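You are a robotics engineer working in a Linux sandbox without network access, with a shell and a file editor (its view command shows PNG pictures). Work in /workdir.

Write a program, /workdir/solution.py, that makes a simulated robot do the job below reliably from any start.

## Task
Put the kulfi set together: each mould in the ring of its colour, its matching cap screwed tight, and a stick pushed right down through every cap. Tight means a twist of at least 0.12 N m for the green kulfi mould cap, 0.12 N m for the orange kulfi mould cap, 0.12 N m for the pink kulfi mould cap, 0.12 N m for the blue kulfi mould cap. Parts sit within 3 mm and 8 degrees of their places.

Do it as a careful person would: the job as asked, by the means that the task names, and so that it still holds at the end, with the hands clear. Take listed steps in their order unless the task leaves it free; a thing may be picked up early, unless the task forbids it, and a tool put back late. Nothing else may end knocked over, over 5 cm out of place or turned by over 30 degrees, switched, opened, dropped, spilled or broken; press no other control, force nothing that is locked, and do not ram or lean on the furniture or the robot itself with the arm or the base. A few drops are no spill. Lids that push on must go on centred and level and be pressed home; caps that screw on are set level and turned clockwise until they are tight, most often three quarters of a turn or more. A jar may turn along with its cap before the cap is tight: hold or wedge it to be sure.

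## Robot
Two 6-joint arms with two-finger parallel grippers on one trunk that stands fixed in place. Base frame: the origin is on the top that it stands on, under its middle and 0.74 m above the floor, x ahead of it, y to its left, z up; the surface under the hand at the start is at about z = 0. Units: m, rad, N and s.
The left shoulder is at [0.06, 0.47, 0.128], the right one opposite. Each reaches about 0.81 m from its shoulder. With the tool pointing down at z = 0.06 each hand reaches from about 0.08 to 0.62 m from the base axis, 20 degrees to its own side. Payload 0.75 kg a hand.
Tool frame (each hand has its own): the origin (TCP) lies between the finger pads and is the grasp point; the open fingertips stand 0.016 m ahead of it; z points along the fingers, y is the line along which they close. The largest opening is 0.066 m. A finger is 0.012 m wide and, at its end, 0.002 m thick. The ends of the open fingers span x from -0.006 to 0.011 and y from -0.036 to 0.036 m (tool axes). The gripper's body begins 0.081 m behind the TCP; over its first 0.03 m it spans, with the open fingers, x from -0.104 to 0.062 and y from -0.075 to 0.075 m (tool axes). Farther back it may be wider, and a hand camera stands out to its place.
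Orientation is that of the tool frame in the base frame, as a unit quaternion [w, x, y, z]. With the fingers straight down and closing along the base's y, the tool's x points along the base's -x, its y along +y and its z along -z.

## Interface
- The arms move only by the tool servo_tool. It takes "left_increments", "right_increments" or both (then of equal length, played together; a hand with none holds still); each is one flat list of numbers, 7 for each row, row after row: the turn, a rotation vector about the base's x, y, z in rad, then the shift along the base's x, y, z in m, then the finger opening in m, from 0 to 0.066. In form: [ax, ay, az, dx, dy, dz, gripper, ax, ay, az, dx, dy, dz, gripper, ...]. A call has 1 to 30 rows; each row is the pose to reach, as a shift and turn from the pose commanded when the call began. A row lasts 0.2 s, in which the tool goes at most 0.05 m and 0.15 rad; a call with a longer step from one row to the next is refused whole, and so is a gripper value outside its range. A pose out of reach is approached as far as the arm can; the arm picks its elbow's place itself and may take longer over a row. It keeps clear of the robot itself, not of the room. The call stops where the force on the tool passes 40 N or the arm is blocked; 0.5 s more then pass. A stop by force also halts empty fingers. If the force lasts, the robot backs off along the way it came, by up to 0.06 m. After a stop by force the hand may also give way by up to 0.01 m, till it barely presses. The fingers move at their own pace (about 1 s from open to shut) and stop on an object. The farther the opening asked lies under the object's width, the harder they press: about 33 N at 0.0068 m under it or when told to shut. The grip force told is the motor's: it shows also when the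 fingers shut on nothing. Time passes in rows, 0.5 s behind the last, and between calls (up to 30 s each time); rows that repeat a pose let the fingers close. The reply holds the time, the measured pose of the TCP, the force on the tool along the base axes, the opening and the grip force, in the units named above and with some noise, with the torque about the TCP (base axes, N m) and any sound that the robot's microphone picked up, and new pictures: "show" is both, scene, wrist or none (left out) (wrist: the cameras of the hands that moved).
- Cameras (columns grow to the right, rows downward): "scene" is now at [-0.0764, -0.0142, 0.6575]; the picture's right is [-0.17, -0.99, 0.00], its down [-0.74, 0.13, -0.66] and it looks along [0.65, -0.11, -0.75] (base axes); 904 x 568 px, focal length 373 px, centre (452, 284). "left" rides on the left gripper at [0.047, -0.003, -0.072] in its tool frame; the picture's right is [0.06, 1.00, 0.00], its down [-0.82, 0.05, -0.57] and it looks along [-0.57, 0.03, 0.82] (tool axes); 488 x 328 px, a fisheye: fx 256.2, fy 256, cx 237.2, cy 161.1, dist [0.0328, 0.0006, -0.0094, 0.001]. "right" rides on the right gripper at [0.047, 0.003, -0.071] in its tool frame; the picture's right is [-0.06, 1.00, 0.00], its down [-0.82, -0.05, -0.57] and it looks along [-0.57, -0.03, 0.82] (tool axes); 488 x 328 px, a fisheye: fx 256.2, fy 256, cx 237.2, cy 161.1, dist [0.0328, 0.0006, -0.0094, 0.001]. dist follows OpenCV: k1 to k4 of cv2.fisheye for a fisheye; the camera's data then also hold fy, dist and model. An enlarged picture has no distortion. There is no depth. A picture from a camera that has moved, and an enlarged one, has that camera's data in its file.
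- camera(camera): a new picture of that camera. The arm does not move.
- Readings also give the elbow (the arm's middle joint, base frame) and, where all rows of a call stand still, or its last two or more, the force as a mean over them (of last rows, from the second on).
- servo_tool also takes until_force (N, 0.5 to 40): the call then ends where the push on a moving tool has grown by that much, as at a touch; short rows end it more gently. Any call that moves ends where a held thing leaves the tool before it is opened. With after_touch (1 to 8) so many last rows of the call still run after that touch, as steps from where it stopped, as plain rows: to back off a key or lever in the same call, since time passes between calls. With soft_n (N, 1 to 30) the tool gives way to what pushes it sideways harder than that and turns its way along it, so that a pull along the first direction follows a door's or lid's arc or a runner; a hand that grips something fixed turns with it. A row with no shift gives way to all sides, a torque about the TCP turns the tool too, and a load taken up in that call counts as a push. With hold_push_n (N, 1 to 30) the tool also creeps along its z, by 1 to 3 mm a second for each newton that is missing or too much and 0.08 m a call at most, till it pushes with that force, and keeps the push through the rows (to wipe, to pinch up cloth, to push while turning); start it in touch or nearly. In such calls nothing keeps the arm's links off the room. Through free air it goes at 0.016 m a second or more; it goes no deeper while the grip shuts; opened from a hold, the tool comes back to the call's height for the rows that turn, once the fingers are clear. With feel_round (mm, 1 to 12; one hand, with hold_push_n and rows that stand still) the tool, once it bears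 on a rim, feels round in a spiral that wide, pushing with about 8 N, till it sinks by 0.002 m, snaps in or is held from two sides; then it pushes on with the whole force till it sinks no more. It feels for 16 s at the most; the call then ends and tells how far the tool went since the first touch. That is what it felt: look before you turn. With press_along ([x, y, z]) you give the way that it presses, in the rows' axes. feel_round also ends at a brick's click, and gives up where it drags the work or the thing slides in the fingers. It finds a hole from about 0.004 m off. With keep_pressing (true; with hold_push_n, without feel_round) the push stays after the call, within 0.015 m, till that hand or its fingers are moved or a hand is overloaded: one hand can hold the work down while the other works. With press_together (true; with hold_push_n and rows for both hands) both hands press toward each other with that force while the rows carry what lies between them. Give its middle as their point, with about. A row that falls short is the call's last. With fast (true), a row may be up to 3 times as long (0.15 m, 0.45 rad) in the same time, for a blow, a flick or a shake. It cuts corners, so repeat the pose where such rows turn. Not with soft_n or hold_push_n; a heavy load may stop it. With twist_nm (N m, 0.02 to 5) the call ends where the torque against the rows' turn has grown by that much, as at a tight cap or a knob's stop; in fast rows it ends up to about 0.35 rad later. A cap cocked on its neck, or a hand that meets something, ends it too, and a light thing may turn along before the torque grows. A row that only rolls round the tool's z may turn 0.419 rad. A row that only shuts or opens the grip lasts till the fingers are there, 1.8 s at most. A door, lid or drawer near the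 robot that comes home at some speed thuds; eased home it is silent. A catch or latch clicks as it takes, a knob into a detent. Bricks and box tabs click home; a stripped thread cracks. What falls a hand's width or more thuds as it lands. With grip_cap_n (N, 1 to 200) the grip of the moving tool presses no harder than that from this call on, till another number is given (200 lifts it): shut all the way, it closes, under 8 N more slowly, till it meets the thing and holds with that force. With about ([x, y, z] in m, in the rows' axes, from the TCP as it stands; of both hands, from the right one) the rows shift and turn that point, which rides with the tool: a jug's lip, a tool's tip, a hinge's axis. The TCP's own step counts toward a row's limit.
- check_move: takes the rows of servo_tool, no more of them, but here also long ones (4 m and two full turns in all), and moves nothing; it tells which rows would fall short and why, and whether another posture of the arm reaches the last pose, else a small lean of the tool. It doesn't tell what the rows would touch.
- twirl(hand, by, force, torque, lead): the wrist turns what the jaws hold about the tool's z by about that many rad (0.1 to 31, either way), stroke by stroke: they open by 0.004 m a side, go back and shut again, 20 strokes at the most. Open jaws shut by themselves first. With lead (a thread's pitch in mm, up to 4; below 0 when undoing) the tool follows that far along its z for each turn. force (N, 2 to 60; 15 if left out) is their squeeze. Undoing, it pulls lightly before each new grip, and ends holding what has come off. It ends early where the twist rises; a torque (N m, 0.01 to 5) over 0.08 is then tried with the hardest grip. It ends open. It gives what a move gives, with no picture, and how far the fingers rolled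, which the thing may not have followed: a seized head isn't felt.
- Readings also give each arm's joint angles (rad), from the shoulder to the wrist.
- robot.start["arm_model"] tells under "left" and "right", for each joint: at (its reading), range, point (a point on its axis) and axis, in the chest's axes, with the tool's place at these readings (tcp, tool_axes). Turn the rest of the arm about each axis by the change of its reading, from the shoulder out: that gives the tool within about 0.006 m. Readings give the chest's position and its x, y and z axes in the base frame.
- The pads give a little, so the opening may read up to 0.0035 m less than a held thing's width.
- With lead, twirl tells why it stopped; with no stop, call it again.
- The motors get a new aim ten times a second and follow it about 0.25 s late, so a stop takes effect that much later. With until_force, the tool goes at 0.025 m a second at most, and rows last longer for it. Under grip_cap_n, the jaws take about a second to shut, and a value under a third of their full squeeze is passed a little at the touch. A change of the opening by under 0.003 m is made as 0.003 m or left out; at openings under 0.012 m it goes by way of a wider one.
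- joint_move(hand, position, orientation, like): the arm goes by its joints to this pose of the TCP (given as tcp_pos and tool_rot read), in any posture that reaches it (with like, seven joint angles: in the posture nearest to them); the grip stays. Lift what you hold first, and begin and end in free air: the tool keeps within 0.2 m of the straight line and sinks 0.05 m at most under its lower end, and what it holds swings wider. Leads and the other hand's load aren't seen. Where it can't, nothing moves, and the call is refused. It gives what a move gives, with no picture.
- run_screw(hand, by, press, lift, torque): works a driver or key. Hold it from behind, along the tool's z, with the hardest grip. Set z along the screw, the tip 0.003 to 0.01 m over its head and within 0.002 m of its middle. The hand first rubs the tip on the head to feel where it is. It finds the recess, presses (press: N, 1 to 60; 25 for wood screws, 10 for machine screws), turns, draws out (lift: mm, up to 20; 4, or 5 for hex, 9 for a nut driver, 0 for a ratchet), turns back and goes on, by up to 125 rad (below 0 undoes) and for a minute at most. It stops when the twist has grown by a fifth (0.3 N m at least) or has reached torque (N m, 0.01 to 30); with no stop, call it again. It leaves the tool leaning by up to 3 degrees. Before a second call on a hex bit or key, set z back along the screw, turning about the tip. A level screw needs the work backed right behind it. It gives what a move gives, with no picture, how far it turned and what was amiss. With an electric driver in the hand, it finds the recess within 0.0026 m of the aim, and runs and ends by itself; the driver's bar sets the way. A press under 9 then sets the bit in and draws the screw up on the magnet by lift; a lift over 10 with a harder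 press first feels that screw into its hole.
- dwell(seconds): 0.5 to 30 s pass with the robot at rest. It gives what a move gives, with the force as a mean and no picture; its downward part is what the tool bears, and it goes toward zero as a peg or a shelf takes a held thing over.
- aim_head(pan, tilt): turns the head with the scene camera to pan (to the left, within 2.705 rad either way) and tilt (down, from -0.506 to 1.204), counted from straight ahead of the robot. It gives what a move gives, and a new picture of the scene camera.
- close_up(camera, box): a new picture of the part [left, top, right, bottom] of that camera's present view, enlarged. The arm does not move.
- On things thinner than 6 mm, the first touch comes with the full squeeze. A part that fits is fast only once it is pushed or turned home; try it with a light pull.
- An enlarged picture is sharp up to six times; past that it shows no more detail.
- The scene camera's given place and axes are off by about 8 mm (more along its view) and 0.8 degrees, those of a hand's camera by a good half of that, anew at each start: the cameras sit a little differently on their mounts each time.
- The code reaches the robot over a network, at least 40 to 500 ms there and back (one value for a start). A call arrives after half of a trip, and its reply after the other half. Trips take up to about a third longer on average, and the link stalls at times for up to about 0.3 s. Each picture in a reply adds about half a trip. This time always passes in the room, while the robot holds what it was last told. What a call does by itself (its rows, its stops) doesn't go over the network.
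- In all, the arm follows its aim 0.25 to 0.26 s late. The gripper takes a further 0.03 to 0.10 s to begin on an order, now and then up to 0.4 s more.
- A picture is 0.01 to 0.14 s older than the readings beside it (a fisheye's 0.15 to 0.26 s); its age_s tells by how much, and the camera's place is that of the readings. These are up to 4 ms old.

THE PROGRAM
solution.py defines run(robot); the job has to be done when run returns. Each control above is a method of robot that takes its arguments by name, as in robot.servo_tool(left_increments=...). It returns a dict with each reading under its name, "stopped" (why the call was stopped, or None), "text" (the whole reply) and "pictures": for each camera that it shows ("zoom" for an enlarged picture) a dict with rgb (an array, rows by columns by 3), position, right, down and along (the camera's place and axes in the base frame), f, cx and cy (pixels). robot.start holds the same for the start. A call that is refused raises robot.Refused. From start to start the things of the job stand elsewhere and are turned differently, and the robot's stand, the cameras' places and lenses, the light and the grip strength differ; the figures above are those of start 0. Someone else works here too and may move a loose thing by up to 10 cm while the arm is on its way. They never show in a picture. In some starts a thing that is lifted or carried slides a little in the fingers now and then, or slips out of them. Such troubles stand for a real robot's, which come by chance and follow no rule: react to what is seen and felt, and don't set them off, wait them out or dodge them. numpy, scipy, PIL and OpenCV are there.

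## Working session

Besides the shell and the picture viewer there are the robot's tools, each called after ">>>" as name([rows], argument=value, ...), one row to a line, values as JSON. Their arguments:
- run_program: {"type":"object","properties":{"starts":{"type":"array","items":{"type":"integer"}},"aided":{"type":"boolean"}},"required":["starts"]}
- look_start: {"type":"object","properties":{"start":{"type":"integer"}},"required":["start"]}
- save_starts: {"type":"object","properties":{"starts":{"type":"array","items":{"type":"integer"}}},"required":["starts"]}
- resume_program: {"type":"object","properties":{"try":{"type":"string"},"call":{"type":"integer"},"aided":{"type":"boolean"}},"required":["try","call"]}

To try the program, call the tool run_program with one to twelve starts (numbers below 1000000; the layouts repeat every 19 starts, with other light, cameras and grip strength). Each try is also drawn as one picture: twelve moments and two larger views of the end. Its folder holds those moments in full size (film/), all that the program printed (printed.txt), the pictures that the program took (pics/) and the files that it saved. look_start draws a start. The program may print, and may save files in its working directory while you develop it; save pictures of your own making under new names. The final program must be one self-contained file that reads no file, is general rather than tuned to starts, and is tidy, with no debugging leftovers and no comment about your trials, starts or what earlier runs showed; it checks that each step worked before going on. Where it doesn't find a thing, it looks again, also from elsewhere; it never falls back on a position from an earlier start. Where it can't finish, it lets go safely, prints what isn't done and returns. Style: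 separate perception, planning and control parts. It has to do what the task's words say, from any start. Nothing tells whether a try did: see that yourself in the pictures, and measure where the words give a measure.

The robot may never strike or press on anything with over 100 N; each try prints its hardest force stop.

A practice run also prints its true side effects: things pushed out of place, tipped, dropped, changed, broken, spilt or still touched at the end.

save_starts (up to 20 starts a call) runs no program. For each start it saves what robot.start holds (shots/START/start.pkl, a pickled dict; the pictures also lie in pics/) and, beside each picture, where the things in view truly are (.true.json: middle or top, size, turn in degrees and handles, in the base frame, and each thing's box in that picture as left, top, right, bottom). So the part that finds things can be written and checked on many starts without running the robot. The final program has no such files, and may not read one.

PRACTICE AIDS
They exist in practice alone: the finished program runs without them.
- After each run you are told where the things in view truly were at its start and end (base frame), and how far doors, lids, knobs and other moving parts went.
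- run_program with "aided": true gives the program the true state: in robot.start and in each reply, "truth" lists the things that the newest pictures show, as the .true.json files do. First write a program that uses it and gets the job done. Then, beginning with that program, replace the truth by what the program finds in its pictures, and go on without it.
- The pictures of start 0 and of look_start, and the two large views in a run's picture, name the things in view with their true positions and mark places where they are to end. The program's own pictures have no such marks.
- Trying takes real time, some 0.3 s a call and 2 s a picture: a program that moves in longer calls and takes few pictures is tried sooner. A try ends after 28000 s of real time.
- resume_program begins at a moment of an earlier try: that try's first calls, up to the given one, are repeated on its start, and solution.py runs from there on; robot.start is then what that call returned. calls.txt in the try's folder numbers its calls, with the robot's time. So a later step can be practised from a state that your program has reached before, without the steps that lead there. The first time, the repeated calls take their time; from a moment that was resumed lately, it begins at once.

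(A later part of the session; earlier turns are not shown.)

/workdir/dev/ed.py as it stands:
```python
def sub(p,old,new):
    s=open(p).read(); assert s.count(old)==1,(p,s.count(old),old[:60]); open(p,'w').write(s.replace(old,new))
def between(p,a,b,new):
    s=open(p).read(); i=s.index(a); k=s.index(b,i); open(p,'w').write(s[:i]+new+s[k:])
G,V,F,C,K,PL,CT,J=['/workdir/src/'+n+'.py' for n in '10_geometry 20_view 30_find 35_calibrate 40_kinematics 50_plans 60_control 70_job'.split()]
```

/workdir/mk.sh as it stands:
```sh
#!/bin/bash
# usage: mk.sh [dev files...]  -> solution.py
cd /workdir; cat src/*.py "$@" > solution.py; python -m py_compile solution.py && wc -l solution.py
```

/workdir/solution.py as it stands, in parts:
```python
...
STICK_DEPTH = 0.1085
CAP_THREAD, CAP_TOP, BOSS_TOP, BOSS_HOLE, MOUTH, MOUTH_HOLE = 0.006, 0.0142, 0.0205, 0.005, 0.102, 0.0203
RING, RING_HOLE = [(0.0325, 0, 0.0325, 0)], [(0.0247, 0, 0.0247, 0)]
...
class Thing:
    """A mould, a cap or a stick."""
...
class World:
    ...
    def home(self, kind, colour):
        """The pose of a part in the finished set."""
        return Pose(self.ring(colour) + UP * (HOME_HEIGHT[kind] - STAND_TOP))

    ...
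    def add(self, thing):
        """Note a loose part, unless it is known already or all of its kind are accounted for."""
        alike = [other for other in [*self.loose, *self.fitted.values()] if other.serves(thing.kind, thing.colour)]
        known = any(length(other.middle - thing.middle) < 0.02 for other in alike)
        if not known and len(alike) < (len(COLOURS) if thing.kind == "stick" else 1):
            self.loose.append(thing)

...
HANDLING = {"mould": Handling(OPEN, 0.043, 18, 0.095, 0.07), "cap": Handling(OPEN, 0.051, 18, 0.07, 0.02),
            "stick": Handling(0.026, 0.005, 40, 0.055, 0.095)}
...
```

```bash
cd /workdir; sed -n 301,600p src/70_job.py; cat src/90_run.py
```

```text
class Job(Handler):
    TRIES, SPARE_TRIES = 6, 24
    LIGHT_PRESS, FIRM_PRESS, TWISTS = 14, 29, (0.16, 0.16, 0.16, 0.16, 0.16, 0.14, 0.13, 0.13)

    def sight_ring(self, view, colour):
        """How far from its known place a ring is, as a hand's camera sees it."""
        shift = confirm_ring(view, self.world.stand, colour)
        if shift is None:
            raise Setback("the stand is not where it was")
        return shift

    def empty_hands(self):
        for arm in self.arms:
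            if arm.load:
                self.let_go(arm)

    def nearest_arm(self, point):
        self.empty_hands()
        arm = min(self.arms, key=lambda arm: arm.kinematics.distance(point))
        self.park(self.rig.other(arm))
        return arm

    def drag_stand(self, colour, pull):
        """Slide the stand a little, with the shut fingers in one of its empty rings."""
        ring = self.world.ring(colour)
        arm = self.nearest_arm(ring)

        def tips_at(point):
            return arm.kinematics.leaned(arm.kinematics.facing(point + UP * FINGERTIP), point)

        self.move(arm, plan_look(arm.kinematics, ring, 0, (0, 0, 0.1)))
        ring = ring + self.sight_ring(self.rig.look(arm.name), colour)
        arm.grip(0, 10)
        arm.line(tips_at(ring + UP * 0.015))
        arm.settle(tips_at(ring + UP * 0.012), 0.003)
        ring = ring - UP * 0.012
        for point in (ring, ring + pull + unit(pull) * RING_SLACK, ring + pull, ring + pull + UP * 0.05):
            arm.line(tips_at(point), 0.006)
        arm.grip(OPEN)
        self.park(arm)

    def bring_within_reach(self):
        """Slide the stand if a ring is too far from both arms for screwing a cap on there."""
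        for _ in range(4):
            drag = plan_drag(self.arms, self.world)
            if not drag or any(arm.load for arm in self.arms):
                break
            self.drag_stand(*drag)
            self.survey()

    def seat_mould(self, colour):
        world, entry = self.world, HANDLING["mould"].entry
        arm, reach = self.fetch("mould", colour)
        self.move(arm, reach.tool + UP * entry)
        view = self.rig.look(arm.name)
        self.check_load(arm, view)
        tool = aligned(reach.tool, arm.load, world.home("mould", colour) + self.sight_ring(view, colour))
        arm.line(tool + UP * (entry - 0.005))
        arm.line(tool + UP * 0.015)
        arm.settle(tool + UP * 0.012)
        arm.line(tool + UP * 0.001)
        if length(arm.pose.p - tool.p) > 0.007:
            raise Setback(f"the {arm.load} does not go down into its ring")
        world.fitted["mould", colour] = arm.load.at(world.home("mould", colour))
        self.release(arm)

    def sight_mouth(self, arm, colour):
        """Measure the held cap and its mould in one picture; returns the mouth as it lies to its ring."""
        mouth = self.world.home("mould", colour) @ (UP * MOUTH)
        self.move(arm, plan_look(arm.kinematics, mouth, -ROLL_LIMIT, (0.025, 0, 0.12)))
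        view = self.rig.look(arm.name)
        self.check_load(arm, view)
        if not plan_fitting(arm.kinematics, self.world, arm.load, colour):
            raise Setback(f"the {arm.load} has tipped in the fingers")
        shift = self.sight_ring(view, colour)
        seen = find_opening(view, mouth + shift, MOUTH_HOLE)
        if seen is None:
            raise Setback(f"the mouth of the {colour} mould is not in its place")
        return seen - shift

    def centre_cap(self, arm, colour):
        """Bring the held cap level and centred just over its mould; returns the middle of the mouth."""
        kinematics, mouth = arm.kinematics, self.sight_mouth(arm, colour)

        def above(height):
            tool = kinematics.facing(mouth + UP * height, 0, -ROLL_LIMIT)
            return kinematics.leaned(tool + -(tool.R @ arm.load.pose.p), tool.p)

        arm.line(above(0.013))
        arm.settle(above(0.008))
        mouth = mouth + self.sight_ring(self.rig.look(arm.name), colour)
        if length((arm.carried.pose.p - mouth) * LEVEL) > 0.003:
            arm.settle(above(0.007))
        if arm.trim(arm.load.pose.p, mouth) > 0.002 or not arm.grips(arm.load):
            raise Setback(f"the {arm.load} does not come over its mould")
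        return mouth

    def start_cap(self, colour):
        """Set a cap on its mould and give it the first turns; its thread takes hold at the touch."""
        arm, _ = self.fetch("cap", colour)
        mouth = self.centre_cap(arm, colour)
        cap = self.world.fitted["cap", colour] = arm.load.at(Pose(mouth - UP * 0.008))
        try:
            arm.sink(arm.carried.pose.p[2] - cap.pose.p[2])
            arm.roll(ROLL_LIMIT)
            arm.press(0)
        finally:
            arm.load = None
            arm.grip(OPEN)
        self.twist_cap(arm, cap, self.LIGHT_PRESS, ROLL_LIMIT)
        cap.pose = cap.pose + -UP * 0.0015

    def twist_cap(self, arm, cap, force, sweep, **stop):
        """Press the fingertips on a cap's top and turn it clockwise; tells whether it took the twist.

        The press holds the mould against the stand, so that it does not just turn along.
        """
        kinematics, top = arm.kinematics, cap.pose @ (UP * CAP_TOP)

        def hover():
            return kinematics.leaned(kinematics.facing(top + UP * (FINGERTIP + 0.009), 0, arm.joints[5]), top)

        arm.line(hover())
        arm.fix_aim()
        if arm.settle(hover(), 0.003) > 0.006:
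            raise Setback(f"the hand does not come clear of the {cap}")
        arm.opening = 0.036
        arm.roll(-sweep)
        arm.trim(UP * FINGERTIP, top, 0.001)
        arm.sink((arm.pose @ (UP * FINGERTIP) - top)[2] + 0.003)
        arm.press(force)
        if abs((arm.pose @ (UP * FINGERTIP) - top)[2]) > 0.008:
            raise Setback(f"the top of the {cap} is not felt where it should be")
        try:
            arm.roll(sweep, **stop)
        except Stopped as reason:
            if "torque" not in str(reason):
                raise
            return True
        arm.press(0)
        return False

    def tighten_cap(self, colour):
        """Turn a cap until it has taken more than the twist asked for, twice running."""
        cap = self.world.fitted["cap", colour]
        arm = min(self.arms, key=lambda arm: length(arm.pose.p - cap.middle))
        if length(arm.pose.p - cap.middle) > 0.05:
            arm = self.nearest_arm(cap.middle)
            self.move(arm, plan_look(arm.kinematics, cap.middle, 0, (0, 0, 0.08)))
            cap.pose = Pose(self.sight_hole(self.rig.look(arm.name), cap) - UP * BOSS_TOP)
        strokes = (self.twist_cap(arm, cap, self.FIRM_PRESS, Arm.ONE_CALL_SWEEP, twist_nm=twist) for twist in self.TWISTS)
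        cap.tight = any(first and second for first, second in itertools.pairwise(strokes))
        arm.retreat(UP * 0.06)
        arm.fix_aim()
        if not cap.tight:
            raise Setback(f"the {cap} does not get tight")

    def sight_hole(self, view, cap):
        hole = find_opening(view, cap.pose @ (UP * BOSS_TOP), BOSS_HOLE)
        if hole is None:
            raise Setback(f"the {cap} is not where it was")
        return hole

    def aim_stick(self, arm, cap):
        """Measure the held stick and the hole of a cap in one picture; returns the hole's middle."""
        view = self.rig.look(arm.name, np.r_[cap.pose @ rim_points(CAP), arm.carried.pose @ rim_points(STICK)])
        self.check_load(arm, view)
        stick = find_stick_ends(view, arm.carried)
        if not stick:
            raise Setback("the stick is not in the hand as it was")
        arm.load.pose = arm.pose.inverse() @ stick
        if not plan_fitting(arm.kinematics, self.world, arm.load, cap.colour):
            raise Setback("the stick has tipped in the fingers")
        return self.sight_hole(view, cap)

    def thread_stick(self, arm, cap, tool):
        """Bring the tip of the held stick into the hole of a cap; returns the hole's middle."""
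        def tip_at(point):
            return arm.kinematics.leaned(aligned(tool, arm.load, Pose(point)), point)

        aside = tool.R[:, 1] * 0.012 + tool.R[:, 0] * 0.25 * arm.load.pose.p[0] + UP * 0.016
        self.move(arm, tip_at(cap.pose @ (UP * BOSS_TOP) + aside))
        hole = self.aim_stick(arm, cap)
        for _ in range(4):
            arm.line(tip_at(hole + aside))
            hole = self.aim_stick(arm, cap)
            arm.line(tip_at(hole + UP * 0.014))
            arm.settle(tip_at(hole + UP * 0.01), 0.002)
            arm.trim(arm.load.pose.p, hole, 0.001)
            arm.sink(arm.carried.pose.p[2] - hole[2] + 0.013)
            if arm.carried.pose.p[2] < hole[2] - 0.006:
                return hole
            arm.sink(-0.018)
        raise Setback(f"the stick does not go into the {cap}")

    def push_stick(self, arm, tool, hole):
        """Guide the held stick down through a cap's hole until it meets the mould's end, and let go."""
        try:
            for depth in STICK_DEPTH * np.array([0.3, 0.65, 0.96]):
                if arm.carried.pose.p[2] > hole[2] - depth:
                    arm.line(aligned(tool, arm.load, Pose(hole - UP * depth)), 0.008)
            arm.sink(arm.carried.pose.p[2] - hole[2] + STICK_DEPTH + 0.008)
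            arm.press(0)
        finally:
            self.release(arm)

    def fit_mould(self, colour):
        amiss = self.world.fitted.pop(("mould", colour), None)
        if amiss:
            self.world.loose.append(amiss)
        self.seat_mould(colour)

    def fit_cap(self, colour):
        if ("cap", colour) not in self.world.fitted:
            self.start_cap(colour)
        self.tighten_cap(colour)

    def fit_stick(self, colour):
        world = self.world
        stick = world.fitted.get(("stick", colour))
        if stick:
            arm = self.nearest_arm(stick.middle)
            reach = plan_regrip(arm.kinematics, world, stick)
            self.grasp(arm, stick, reach.tool, spread(0.004, 0.004, 0.01))
            hole = arm.carried.pose.p * LEVEL + UP * (HOME_HEIGHT["stick"] + STICK_DEPTH)
        else:
            arm, reach = self.fetch("stick", colour)
            hole = self.thread_stick(arm, world.fitted["cap", colour], reach.tool)
            world.note_stack(colour, KINDS)
        self.push_stick(arm, reach.tool, hole)

    def undone(self):
        return [step for step in itertools.product(KINDS, COLOURS) if step not in self.world.done]

    def next_step(self, tries):
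        """The first step that can be taken; one that has failed twice waits for the others."""
        ready = [(kind, colour) for kind, colour in self.undone() if tries[kind, colour] < self.TRIES
                 and all((earlier, colour) in self.world.fitted for earlier in KINDS[:KINDS.index(kind)])]
        in_hand = [step for step in ready for arm in self.arms if arm.load and arm.load.serves(*step)]
        return min(in_hand or ready, key=lambda step: tries[step] // 2, default=None)

    def work(self):
        """Do the steps in their order, and look at everything afresh after each."""
        tries, troubled = Counter(), False
        for _ in range(len(KINDS) * len(COLOURS) + self.SPARE_TRIES):
            try:
                if troubled:
                    self.withdraw()
                self.survey()
                step = self.next_step(tries)
                if not step:
                    return
                tries[step] += 1
                self.bring_within_reach()
                {"mould": self.fit_mould, "cap": self.fit_cap, "stick": self.fit_stick}[step[0]](step[1])
                troubled = False
            except Setback as setback:
                print(f"Setback: {setback}")
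                troubled = True

    def finish(self):
        """Put down whatever is still held and take the hands away."""
        self.withdraw()
        self.empty_hands()
        self.park_both()


def run(robot):
    job = Job(robot)
    for stages in ((job.prepare, job.work), (job.finish,)):
        try:
            for stage in stages:
                stage()
        except Setback as setback:
            print(f"Stopped: {setback}")
    for kind, colour in job.undone():
        print(f"Not done: the {kind} at the {colour} ring")
    if not job.undone():
        print("The kulfi set is put together")
```

```bash
cd /workdir; ./mk.sh; python - <<'E'
import ast,re,collections
src=open('solution.py').read()
t=ast.parse(src)
names=set()
for n in ast.walk(t):
    if isinstance(n,(ast.FunctionDef,ast.ClassDef)): names.add(n.name)
    if isinstance(n,ast.Name) and isinstance(n.ctx,ast.Store): names.add(n.id)
    if isinstance(n,ast.Attribute) and isinstance(n.ctx,ast.Store): names.add(n.attr)
    if isinstance(n,ast.alias): names.add(n.asname or n.name)
for n in sorted(names):
    c=len(re.findall(r'\b'+n+r'\b',src))
    if c<2: print(n,c)
print(max(len(l) for l in src.splitlines()), [i for i,l in enumerate(src.splitlines()) if len(l)>125])
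E
python -m pyflakes solution.py 2>&1 | head; cat dev/hook.py; python --version
```

```text
2032 solution.py
CAP_THREAD 1
__add__ 1
__matmul__ 1
__str__ 1
run 1
131 [889, 1296]
python3.13: No module named pyflakes

# ---- dev instrumentation (not part of the final program) ----
import pickle, time
np.set_printoptions(suppress=True,linewidth=220,precision=4)
LOG=[]; TRUTH={}
_call=Rig.call
def _logged(self,name,**k):
    r=_call(self,name,**k)
    self.time=r.get('time_s',getattr(self,'time',0))
    LOG.append((name,k,{a:b for a,b in r.items() if a!='pictures'},list(r.get('pictures',{})),{n:a.aim.copy() for n,a in self.arms.items()}))
    for t in r.get('truth') or []:
        if t['name']!='kulfi stick': TRUTH[t['name']]=t
    if r.get('truth'): TRUTH['sticks']=[t for t in r['truth'] if t['name']=='kulfi stick']
    extra=[l for l in r['text'].split('\n') if not l.startswith(('time_s','left_','right_','chest','head pan','left joints','right joints')) and 'times; it has' not in l and not l.startswith('stops so far')]
    if extra and extra!=['taken'] and name!='check_move': print('   #',len(LOG),name,extra)
    return r
Rig.call=_logged
def mm(v): return (np.asarray(v)*1e3).round(1)
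def deg(v): return np.degrees(v).round(1)
def say(*a): print(f'#{len(LOG)}',*a)
def tname(t): return f'{t.colour} kulfi mould'+(' cap' if t.kind=='cap' else '')
def tmid(t): return t.pose@(UP*{"mould":0.051,"cap":0.0102,"stick":0.0725}[t.kind])
def terr(t):
    if t.kind=='stick': T=min(TRUTH.get('sticks',[]),key=lambda s:length(s['centre']-tmid(t)),default=None)
    else: T=TRUTH.get(tname(t))
    return T and (mm(tmid(t)-T['centre']).tolist(),'tilt',float(deg(angle(t.pose.axis,UP*np.sign(t.pose.axis[2])))),T['tilt'])
def save(): pickle.dump(LOG,open('log.pkl','wb'))

# checkpoints for resume_program
class _P(pickle.Pickler):
    def persistent_id(self,o):
        if isinstance(o,type) and globals().get(o.__name__) is o: return o.__name__
        if o is ROBOT[0]: return 'ROBOT'
class _U(pickle.Unpickler):
    def persistent_load(self,n): return ROBOT[0] if n=='ROBOT' else globals()[n]
ROBOT=[None]
def checkpoint(j,name):
    ROBOT[0]=j.rig.robot; j.rig.reply=None; j.ncalls=len(LOG)
    _P(open(f'ck_{name}.pkl','wb')).dump((j,TRUTH)); say('checkpoint',name)
def restore(robot,path):
    ROBOT[0]=robot; j,T=_U(open(path,'rb')).load(); TRUTH.update(T); LOG.extend([None]*j.ncalls)
    for a in j.arms: a.__dict__.setdefault('friction',{1:a.FRICTION.copy(),-1:a.FRICTION.copy()})
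    return j
def lead_est(a):
    K=a.kinematics; q=K.joints(a.reading); P=K.pose(q)
    J=np.stack([P.step_to(K.pose(q+1e-5*d))/1e-5 for d in np.eye(6)],1)
    return a.SAG-J.T@np.r_[a.force,a.torque]/a.STIFFNESS
def lead(a): return a.aim-a.kinematics.joints(a.reading)
def _wrap(cls,name,after):
    f=getattr(cls,name)
    def g(self,*a,**k):
        r=f(self,*a,**k); after(self,r,*a,**k); return r
    setattr(cls,name,g)
def lean_of(load): a=load.pose.axis; return round(math.degrees(math.atan2(-a[0],-a[2])),1),round(math.degrees(a[1]),1)
def padpt(load): return mm(load.pose@(UP*grasp_height(load.kind,held_from_top(load))))
_confirm=confirm
def confirm(views,thing,loose,gate,pivot=None,axes=np.eye(3)):
    r=_confirm(views,thing,loose,gate,pivot,axes)
    seen,sup=refit(views,thing,loose,gate,pivot,axes); v=views[0]; sil=v.silhouette(seen.solid,seen.pose)>0
    sh=np.count_nonzero(sil&(v.mask(thing.colour)>0))/max(1,np.count_nonzero(sil&~hidden(v,thing.colour)))
    say('  see',thing,'OK' if r else 'NO','moved',mm(seen.middle-thing.middle),'turn',deg(angle(seen.pose.axis,thing.pose.axis)),'sup %.2f share %.2f'%(sup,sh),'err',terr(seen) if TRUTH else '')
    return r
_wrap(Job,'check_load',lambda j,r,a,*x:say('  in hand',a.name,a.load,'pad',padpt(a.load),'lean',lean_of(a.load),'gap',a.gap))
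_wrap(Job,'grasp',lambda j,r,a,*x:say('grasped',a.name,a.load,'pad',padpt(a.load),'lean',lean_of(a.load),'gap',a.gap,'q',a.joints.round(2),'lead',mm(lead(a)),'est',mm(lead_est(a))))
_wrap(Job,'release',lambda j,r,a:say('released',a.name))
LAST=[np.zeros(3)]
def confirm_ring(view, stand, colour):
    guess = stand @ Pose(ring_offset(colour))
    fit = Fit([view], stand_parts(ring_offset(colour)), guess, spread(0.01, 0.002, 1e-4, 0.01), 0.008)
    paint = fit.pose @ rim_points([(0.0286, 0, 0.0286, 0)], 24)
    shown, covered = (np.nansum(sample(view, image, paint)) for image in (view.mask(colour), hidden(view, colour) * 1))
    r=fit.pose.p - guess.p; ok=fit.support > 0.045 and shown > 0.8 * (view.shows(paint).sum() - covered)
    say('  ring',colour,'OK' if ok else 'NO','shift',mm(r),'sup %.3f'%fit.support,shown,view.shows(paint).sum(),covered)
    if ok: LAST[0]=r
    return LAST[0]
def find_opening(view, guess, radius, within=0.009):
    steps = np.arange(-within, within, 0.0002)
    middles, circle = guess + level_grid(steps, steps), rim_points([(1, 0, 1, 0)])[:24]
    brightness, scores = view.rgb.mean(2), []
    for size in radius + np.array([-0.0004, 0, 0.0004]):
        rim, hollow = (sample(view, brightness, middles + circle * (size + way * 0.0007), 1) for way in (1, -1))
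        scores.append(np.nansum(np.tanh(2 * (rim - hollow) / (rim + hollow + 0.02)), axis=1) / len(circle))
    scores = np.max(scores, 0); r=middles[scores.argmax(), 0]
    say('  opening' if view.pose.p[2]<0.55 else '  headopening',radius,'score %.2f'%scores.max(),mm(r),mm(r-guess))
    return r if scores.max() > 0.22 else None
_fm=find_stack
def find_stack(view,c,*a):
    r=_fm(view,c,*a); say('  stack',c,r and {k:mm(v).tolist() for k,v in r.items()}); return r
def _smo(j,r,a,c):
    T=[TRUTH.get(c+' kulfi mould'+x) for x in (' cap','')]
    say('  mouth miss',mm(a.carried.pose.p-r),'true',all(T) and (mm(np.subtract(T[0]['centre'],T[1]['centre'])),T[0]['tilt'],T[1]['tilt']))
_wrap(Job,'centre_cap',_smo)
def st(a): return f"z {a.pose.p[2]*1e3:.1f} xy {mm(a.pose.p[:2])} q6 {a.joints[5]:.2f} F {a.force} T {a.torque} gap {a.gap}"
def _pre(cls,name,before):
    f=getattr(cls,name)
    def g(self,*a,**k):
        before(self,*a,**k); return f(self,*a,**k)
    setattr(cls,name,g)
_wrap(Arm,'trim',lambda a,r,*x:say('  trim',mm(r)))
_wrap(Arm,'press',lambda a,r,f:f and say('  press',f,st(a)))
_wrap(Arm,'sink',lambda a,r,f:say('  sink',mm(f),st(a),'tip',mm(a.carried.pose.p) if a.load else ''))
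_wrap(Job,'twist_cap',lambda j,r,a,c,*x,**k:say('twisted',c,x,r,st(a)))
_wrap(Job,'thread_stick',lambda j,r,a,*x:say('threaded',mm(r),'tip',mm(a.carried.pose.p),st(a)))
_pre(Job,'release',lambda j,a:say('releasing',a.load,mm(a.carried.pose.p),'tilt',deg(angle(a.carried.pose.axis,UP)),st(a)))
import traceback
T0=time.time(); LIMIT=8400
class Abort(BaseException): pass
BAD=[]; MAXBAD=6
def _guard(name):
    f=getattr(Job,name)
    def g(j,*a):
        if name.startswith('fit_'):
            say('==== DO',name,*a,'t',j.rig.time,'real',round(time.time()-T0)); save()
        if name=='survey':
            if time.time()>DEADLINE or len(BAD)>=MAXBAD: raise Abort
            checkpoint(j,str(len(LOG)))
        try: return f(j,*a)
        except Setback as e: BAD.append(1); say('(setback in)',name,traceback.extract_tb(e.__traceback__)[-1].name,[x.name for x in traceback.extract_tb(e.__traceback__) if x.name!='g']); raise
        except Exception:
            print('CRASH',traceback.format_exc()); BAD.extend([1]*3); raise Setback('crash')
    setattr(Job,name,g)
for _n in ('fit_mould','fit_cap','fit_stick','survey','withdraw','bring_within_reach'): _guard(_n)
def _sp(j,r,*x):
    w=j.world; say('parts',[t.colour[0]+t.kind[0]+('L' if t.lying else ('^' if t.pose.axis[2]>0 else 'v'))+'%d,%d'%tuple(mm(t.middle[:2])) for t in w.loose],'done',len(w.done),'fitted',len(w.fitted),'leaflet',w.leaflet and mm(w.leaflet.p),TRUTH.get('leaflet',{}).get('centre'),'block',w.block and mm(w.block.p))
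_wrap(Job,'search_parts',_sp)
_wrap(Job,'track_stand',lambda j,r:say('  stand',mm(j.world.stand.p),deg(math.atan2(j.world.stand.R[1,0],j.world.stand.R[0,0]))))
_wrap(Job,'calibrate',lambda j,r:say('calibrated',*[(a.name,deg(a.offsets),mm(a.mount.p)) for a in j.arms],mm(j.rig.scene_mount.p)))
_pre(Job,'drag_stand',lambda j,c,p:say('DRAG',c,mm(p)))
_pre(Job,'hand_over',lambda j,*x:say('handover'))
_pre(Job,'put_down',lambda j,a,r:say('put_down',mm(r.p)))
_pre(Job,'let_go',lambda j,a:say('LET GO',a.load))
_pre(Job,'withdraw',lambda j:say('withdraw'))
_run=run
def run(robot):
    try: _run(robot)
    except Abort: print('ABORTED')
    finally:
        save()
        print('\n'*2+'.'*2500)
Python 3.13.15
```

```bash
cd /workdir; grep -h "  ring " runs/028_*/printed.txt | awk '{print $4}' | sort | uniq -c; grep "  ring .* NO" runs/028_*/printed.txt; python dev/stats.py runs/028 2>&1 | tail -40; sed -n '890p;1297p' solution.py
```

```text
    145 OK
walk start83 #320 twisted green cap (29, 2.18) True z 130.6 xy [364.5  69.7] q6 -0.24 F [-1.5  2.2  0.3] T [-0.11  0.02 -0.09] gap 0.0359 7.5
walk start84 #478 twisted orange cap (29, 2.18) True z 131.2 xy [394.8 -19.4] q6 -1.02 F [3.3 3.8 3.1] T [-0.02 -0.03 -0.05] gap 0.036 14.2
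walk start85 #315 twisted green cap (29, 2.18) False z 131.1 xy [366.1  14.2] q6 2.17 F [-3.2  4.9 -0.3] T [ 0.02  0.06 -0.02] gap 0.0363 17.5
walk start85 #395 twisted orange cap (29, 2.18) True z 130.1 xy [337.9 -64.4] q6 -1.16 F [1.4 0.8 2.3] T [-0.12  0.   -0.07] gap 0.0363 5.5
walk start85 #453 twisted pink cap (29, 2.18) False z 130.5 xy [ 329.1 -144.9] q6 2.17 F [-3.1 -3.1 -0.8] T [-0.01 -0.08 -0.07] gap 0.0356 6.9
walk start86 #325 twisted green cap (29, 2.18) True z 131.1 xy [301.1  -0.9] q6 -0.46 F [-1.5  2.5 -1.3] T [-0.02 -0.08 -0.07] gap 0.0355 9.4
walk start86 #421 twisted pink cap (29, 2.18) False z 130.9 xy [ 291.8 -153.8] q6 2.17 F [-2.4 -4.4  0.3] T [-0.01  0.02 -0.02] gap 0.0357 6.2
walk start86 #710 twisted orange cap (29, 2.18) False z 131.0 xy [287.7 -72. ] q6 2.17 F [-2.6 -3.1 -0.8] T [-0.05 -0.02  0.03] gap 0.0349 8.1
walk start86 #721 twisted orange cap (29, 2.18) True z 130.9 xy [291.3 -72. ] q6 -1.00 F [1.  1.9 1.9] T [-0.05  0.04 -0.03] gap 0.0349 6.6
walk start86 #730 twisted orange cap (29, 2.18) True z 130.8 xy [289.4 -70.5] q6 -0.92 F [-0.8 -2.7  0. ] T [ 0.08 -0.04 -0.04] gap 0.0349 8.3
walk start87 #461 twisted pink cap (29, 2.18) True z 131.3 xy [ 335.  -141.6] q6 -0.82 F [ 0.  -1.   0.6] T [ 0.05 -0.04 -0.08] gap 0.036 9.8
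walk start87 #542 twisted blue cap (29, 2.18) False z 131.4 xy [ 323.5 -221.8] q6 2.17 F [1.  1.1 3.3] T [-0.02  0.06 -0.04] gap 0.0357 6.1
walk start89 #310 twisted green cap (29, 2.18) False z 130.6 xy [317.9  55.5] q6 2.17 F [-1.8  1.8  1.8] T [-0.01  0.07 -0.05] gap 0.0354 10.6
walk start89 #319 twisted green cap (29, 2.18) True z 130.5 xy [317.  52.] q6 -0.46 F [-1.2  1.7  0.8] T [-0.07  0.05 -0.06] gap 0.0356 9.2
walk start89 #465 twisted pink cap (29, 2.18) False z 130.4 xy [340.6 -96. ] q6 2.17 F [-3.9 -4.4 -0.1] T [ 0.03 -0.07  0.04] gap 0.0364 8.5
walk start89 #585 twisted blue cap (29, 2.18) True z 130.2 xy [ 363.1 -177.9] q6 0.90 F [-1.  -1.6  1.5] T [ 0.1  -0.03 -0.12] gap 0.0356 5.2
walk start90 #445 twisted orange cap (29, 2.18) False z 131.5 xy [368.6 -48.9] q6 2.16 F [-3.3 -4.1  0.2] T [ 0.   -0.07 -0.08] gap 0.0369 13.9
walk start90 #454 twisted orange cap (29, 2.18) True z 131.5 xy [371.8 -49.1] q6 -0.89 F [1.1 0.7 1.3] T [-0.09  0.02 -0.11] gap 0.0369 11.6
walk start90 #518 twisted pink cap (29, 2.18) False z 131.4 xy [ 368.3 -130.7] q6 2.17 F [-1.9 -1.4 -0.1] T [ 0.02 -0.09 -0.04] gap 0.0361 10.8
walk start92 #337 twisted green cap (29, 2.18) True z 130.4 xy [375.3  67.3] q6 -0.53 F [-1.6  2.1 -0.2] T [-0.04 -0.02 -0.06] gap 0.0361 7.6
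walk start92 #390 twisted orange cap (29, 2.18) True z 131.1 xy [367.  -16.4] q6 2.16 F [1.6 2.5 4. ] T [-0.07  0.12  0.01] gap 0.0361 5.2
walk start92 #397 twisted orange cap (29, 2.18) True z 131.9 xy [354.9  -5.9] q6 -1.12 F [-4.2 -6.5 -1. ] T [ 0.03 -0.06 -0.09] gap 0.036 11.2
walk start92 #521 twisted blue cap (29, 2.18) True z 131.5 xy [ 355.3 -167. ] q6 -0.96 F [-0.2  0.2  0.3] T [-0.03  0.06 -0.1 ] gap 0.0363 6.5
walk start93 #429 twisted pink cap (29, 2.18) False z 131.1 xy [358.5 -80.3] q6 2.16 F [-3.8 -4.7 -1.3] T [ 0.05 -0.08 -0.06] gap 0.0364 16.5
Counter({'FFTT': 28, 'FTT': 17, 'F': 1, 'TT': 1})
walk [ 0.1  0.3  1.7 10.5 17.5] trim [0.1 0.2 0.6 1.  1. ]
press [23.1 25.7 29.2 32.9 37.3]
cap miss (own xyz, true xyz, tilt)
 [[-0.6 -0.4  0.1  0.7  0.8]
 [-0.8 -0.7  0.   0.6  0.7]
 [ 1.7  2.8  6.6  8.2  9.9]
 [ 0.   0.   1.   2.   2. ]
 [-2.  -1.   0.   1.   1. ]
 [65.  66.  70.  71.8 73. ]
 [ 0.   0.   0.   1.   3. ]]
ring sup [ 8.3 14.2 27.5 56.1 92.8] {'0.0203': array([34. , 38. , 48. , 57.2, 59. ]), '0.005': array([28., 44., 51., 62., 64.])}
{'mould': array([[  9.,  12.,  15.,  21.,  22.],
       [ 81.,  94., 100., 100., 100.]]), 'cap': array([[  8.,  12.,  14.,  15.,  15.],
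       [ 96.,  99., 100., 100., 100.]]), 'stick': array([[  4.,   6.,  10.,  14.,  17.],
       [ 91.,  94.,  98., 100., 100.]])}
                self.fitted.setdefault((kind, colour), Thing(kind, "wood" if kind == "stick" else colour, self.home(kind, colour)))
        return self.opening == 0 and abs(self.gap - HANDLING[thing.kind].width) < min(0.006, 0.7 * HANDLING[thing.kind].width)
```

```bash
cd /workdir; cp -r src src_bak_ctx8; python - <<'E'
exec(open('dev/ed.py').read())
sub(G,"CAP_THREAD, CAP_TOP, BOSS_TOP, BOSS_HOLE, MOUTH, MOUTH_HOLE = 0.006, 0.0142,","CAP_TOP, BOSS_TOP, BOSS_HOLE, MOUTH, MOUTH_HOLE = 0.0142,")
sub(K,'''                self.fitted.setdefault((kind, colour), Thing(kind, "wood" if kind == "stick" else colour, self.home(kind, colour)))
''','''                part = Thing(kind, "wood" if kind == "stick" else colour, self.home(kind, colour))
                self.fitted.setdefault((kind, colour), part)
''')
sub(CT,'''        return self.opening == 0 and abs(self.gap - HANDLING[thing.kind].width) < min(0.006, 0.7 * HANDLING[thing.kind].width)
''','''        width = HANDLING[thing.kind].width
        return self.opening == 0 and abs(self.gap - width) < min(0.006, 0.7 * width)
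''')
E
./mk.sh; awk 'length>120' solution.py | wc -l; diff -r src src_bak_ctx8; cat /tmp/t.py | head -40
```

```text
2034 solution.py
4
diff -r src/10_geometry.py src_bak_ctx8/10_geometry.py
103c103
< CAP_TOP, BOSS_TOP, BOSS_HOLE, MOUTH, MOUTH_HOLE = 0.0142, 0.0205, 0.005, 0.102, 0.0203
---
> CAP_THREAD, CAP_TOP, BOSS_TOP, BOSS_HOLE, MOUTH, MOUTH_HOLE = 0.006, 0.0142, 0.0205, 0.005, 0.102, 0.0203
diff -r src/40_kinematics.py src_bak_ctx8/40_kinematics.py
190,191c190
<                 part = Thing(kind, "wood" if kind == "stick" else colour, self.home(kind, colour))
<                 self.fitted.setdefault((kind, colour), part)
---
>                 self.fitted.setdefault((kind, colour), Thing(kind, "wood" if kind == "stick" else colour, self.home(kind, colour)))
diff -r src/60_control.py src_bak_ctx8/60_control.py
63,64c63
<         width = HANDLING[thing.kind].width
<         return self.opening == 0 and abs(self.gap - width) < min(0.006, 0.7 * width)
---
>         return self.opening == 0 and abs(self.gap - HANDLING[thing.kind].width) < min(0.006, 0.7 * HANDLING[thing.kind].width)
import os; os.chdir('/tmp')
exec(open('/workdir/solution.py').read()); 
exec(open('/workdir/dev/util.py').read().replace('class _U','class _U2').replace('_U(open','_U2(open'))
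d='/workdir/runs/026_start22'; L,P=run_log(d)
txt=open(d+'/printed.txt').read().split('\n')
i=[k for k,l in enumerate(txt) if 'DO fit_cap' in l][0]; n=int(txt[i][1:].split()[0]); 
ckn=max(int(f[3:-4]) for f in os.listdir(d) if f.startswith('ck_') and int(f[3:-4])<n)
look=[int(l[1:].split()[0]) for l in txt[i:] if ' opening 0.0203' in l][0]
class Over(BaseException): pass
class Mock:
    class Refused(Exception): pass
    def __init__(s): s.i=ckn; s.free=False
    def __getattr__(s,name):
        def f(**k):
            if s.i>=look:
                r=dict(L[look-2][2]); r['pictures']={L[look-1][3][0]:load(P[look])}; s.n=getattr(s,'cnt',0); return r
            for skip in range(4):
                n,_,r,p,_=L[s.i+skip]
                if n==name: break
            else: print('mismatch at',s.i+1,name,L[s.i][0]); raise Over
            s.i+=skip+1; r=dict(r)
            if p: r['pictures']={p[0]:load(P[s.i])}
            return r
        return f
m=Mock(); j=restore(m,f'{d}/ck_{ckn}.pkl')
j.survey()
try: j.fit_cap(j.next_step(Counter())[1])
except Setback as e: print('setback',e)
```

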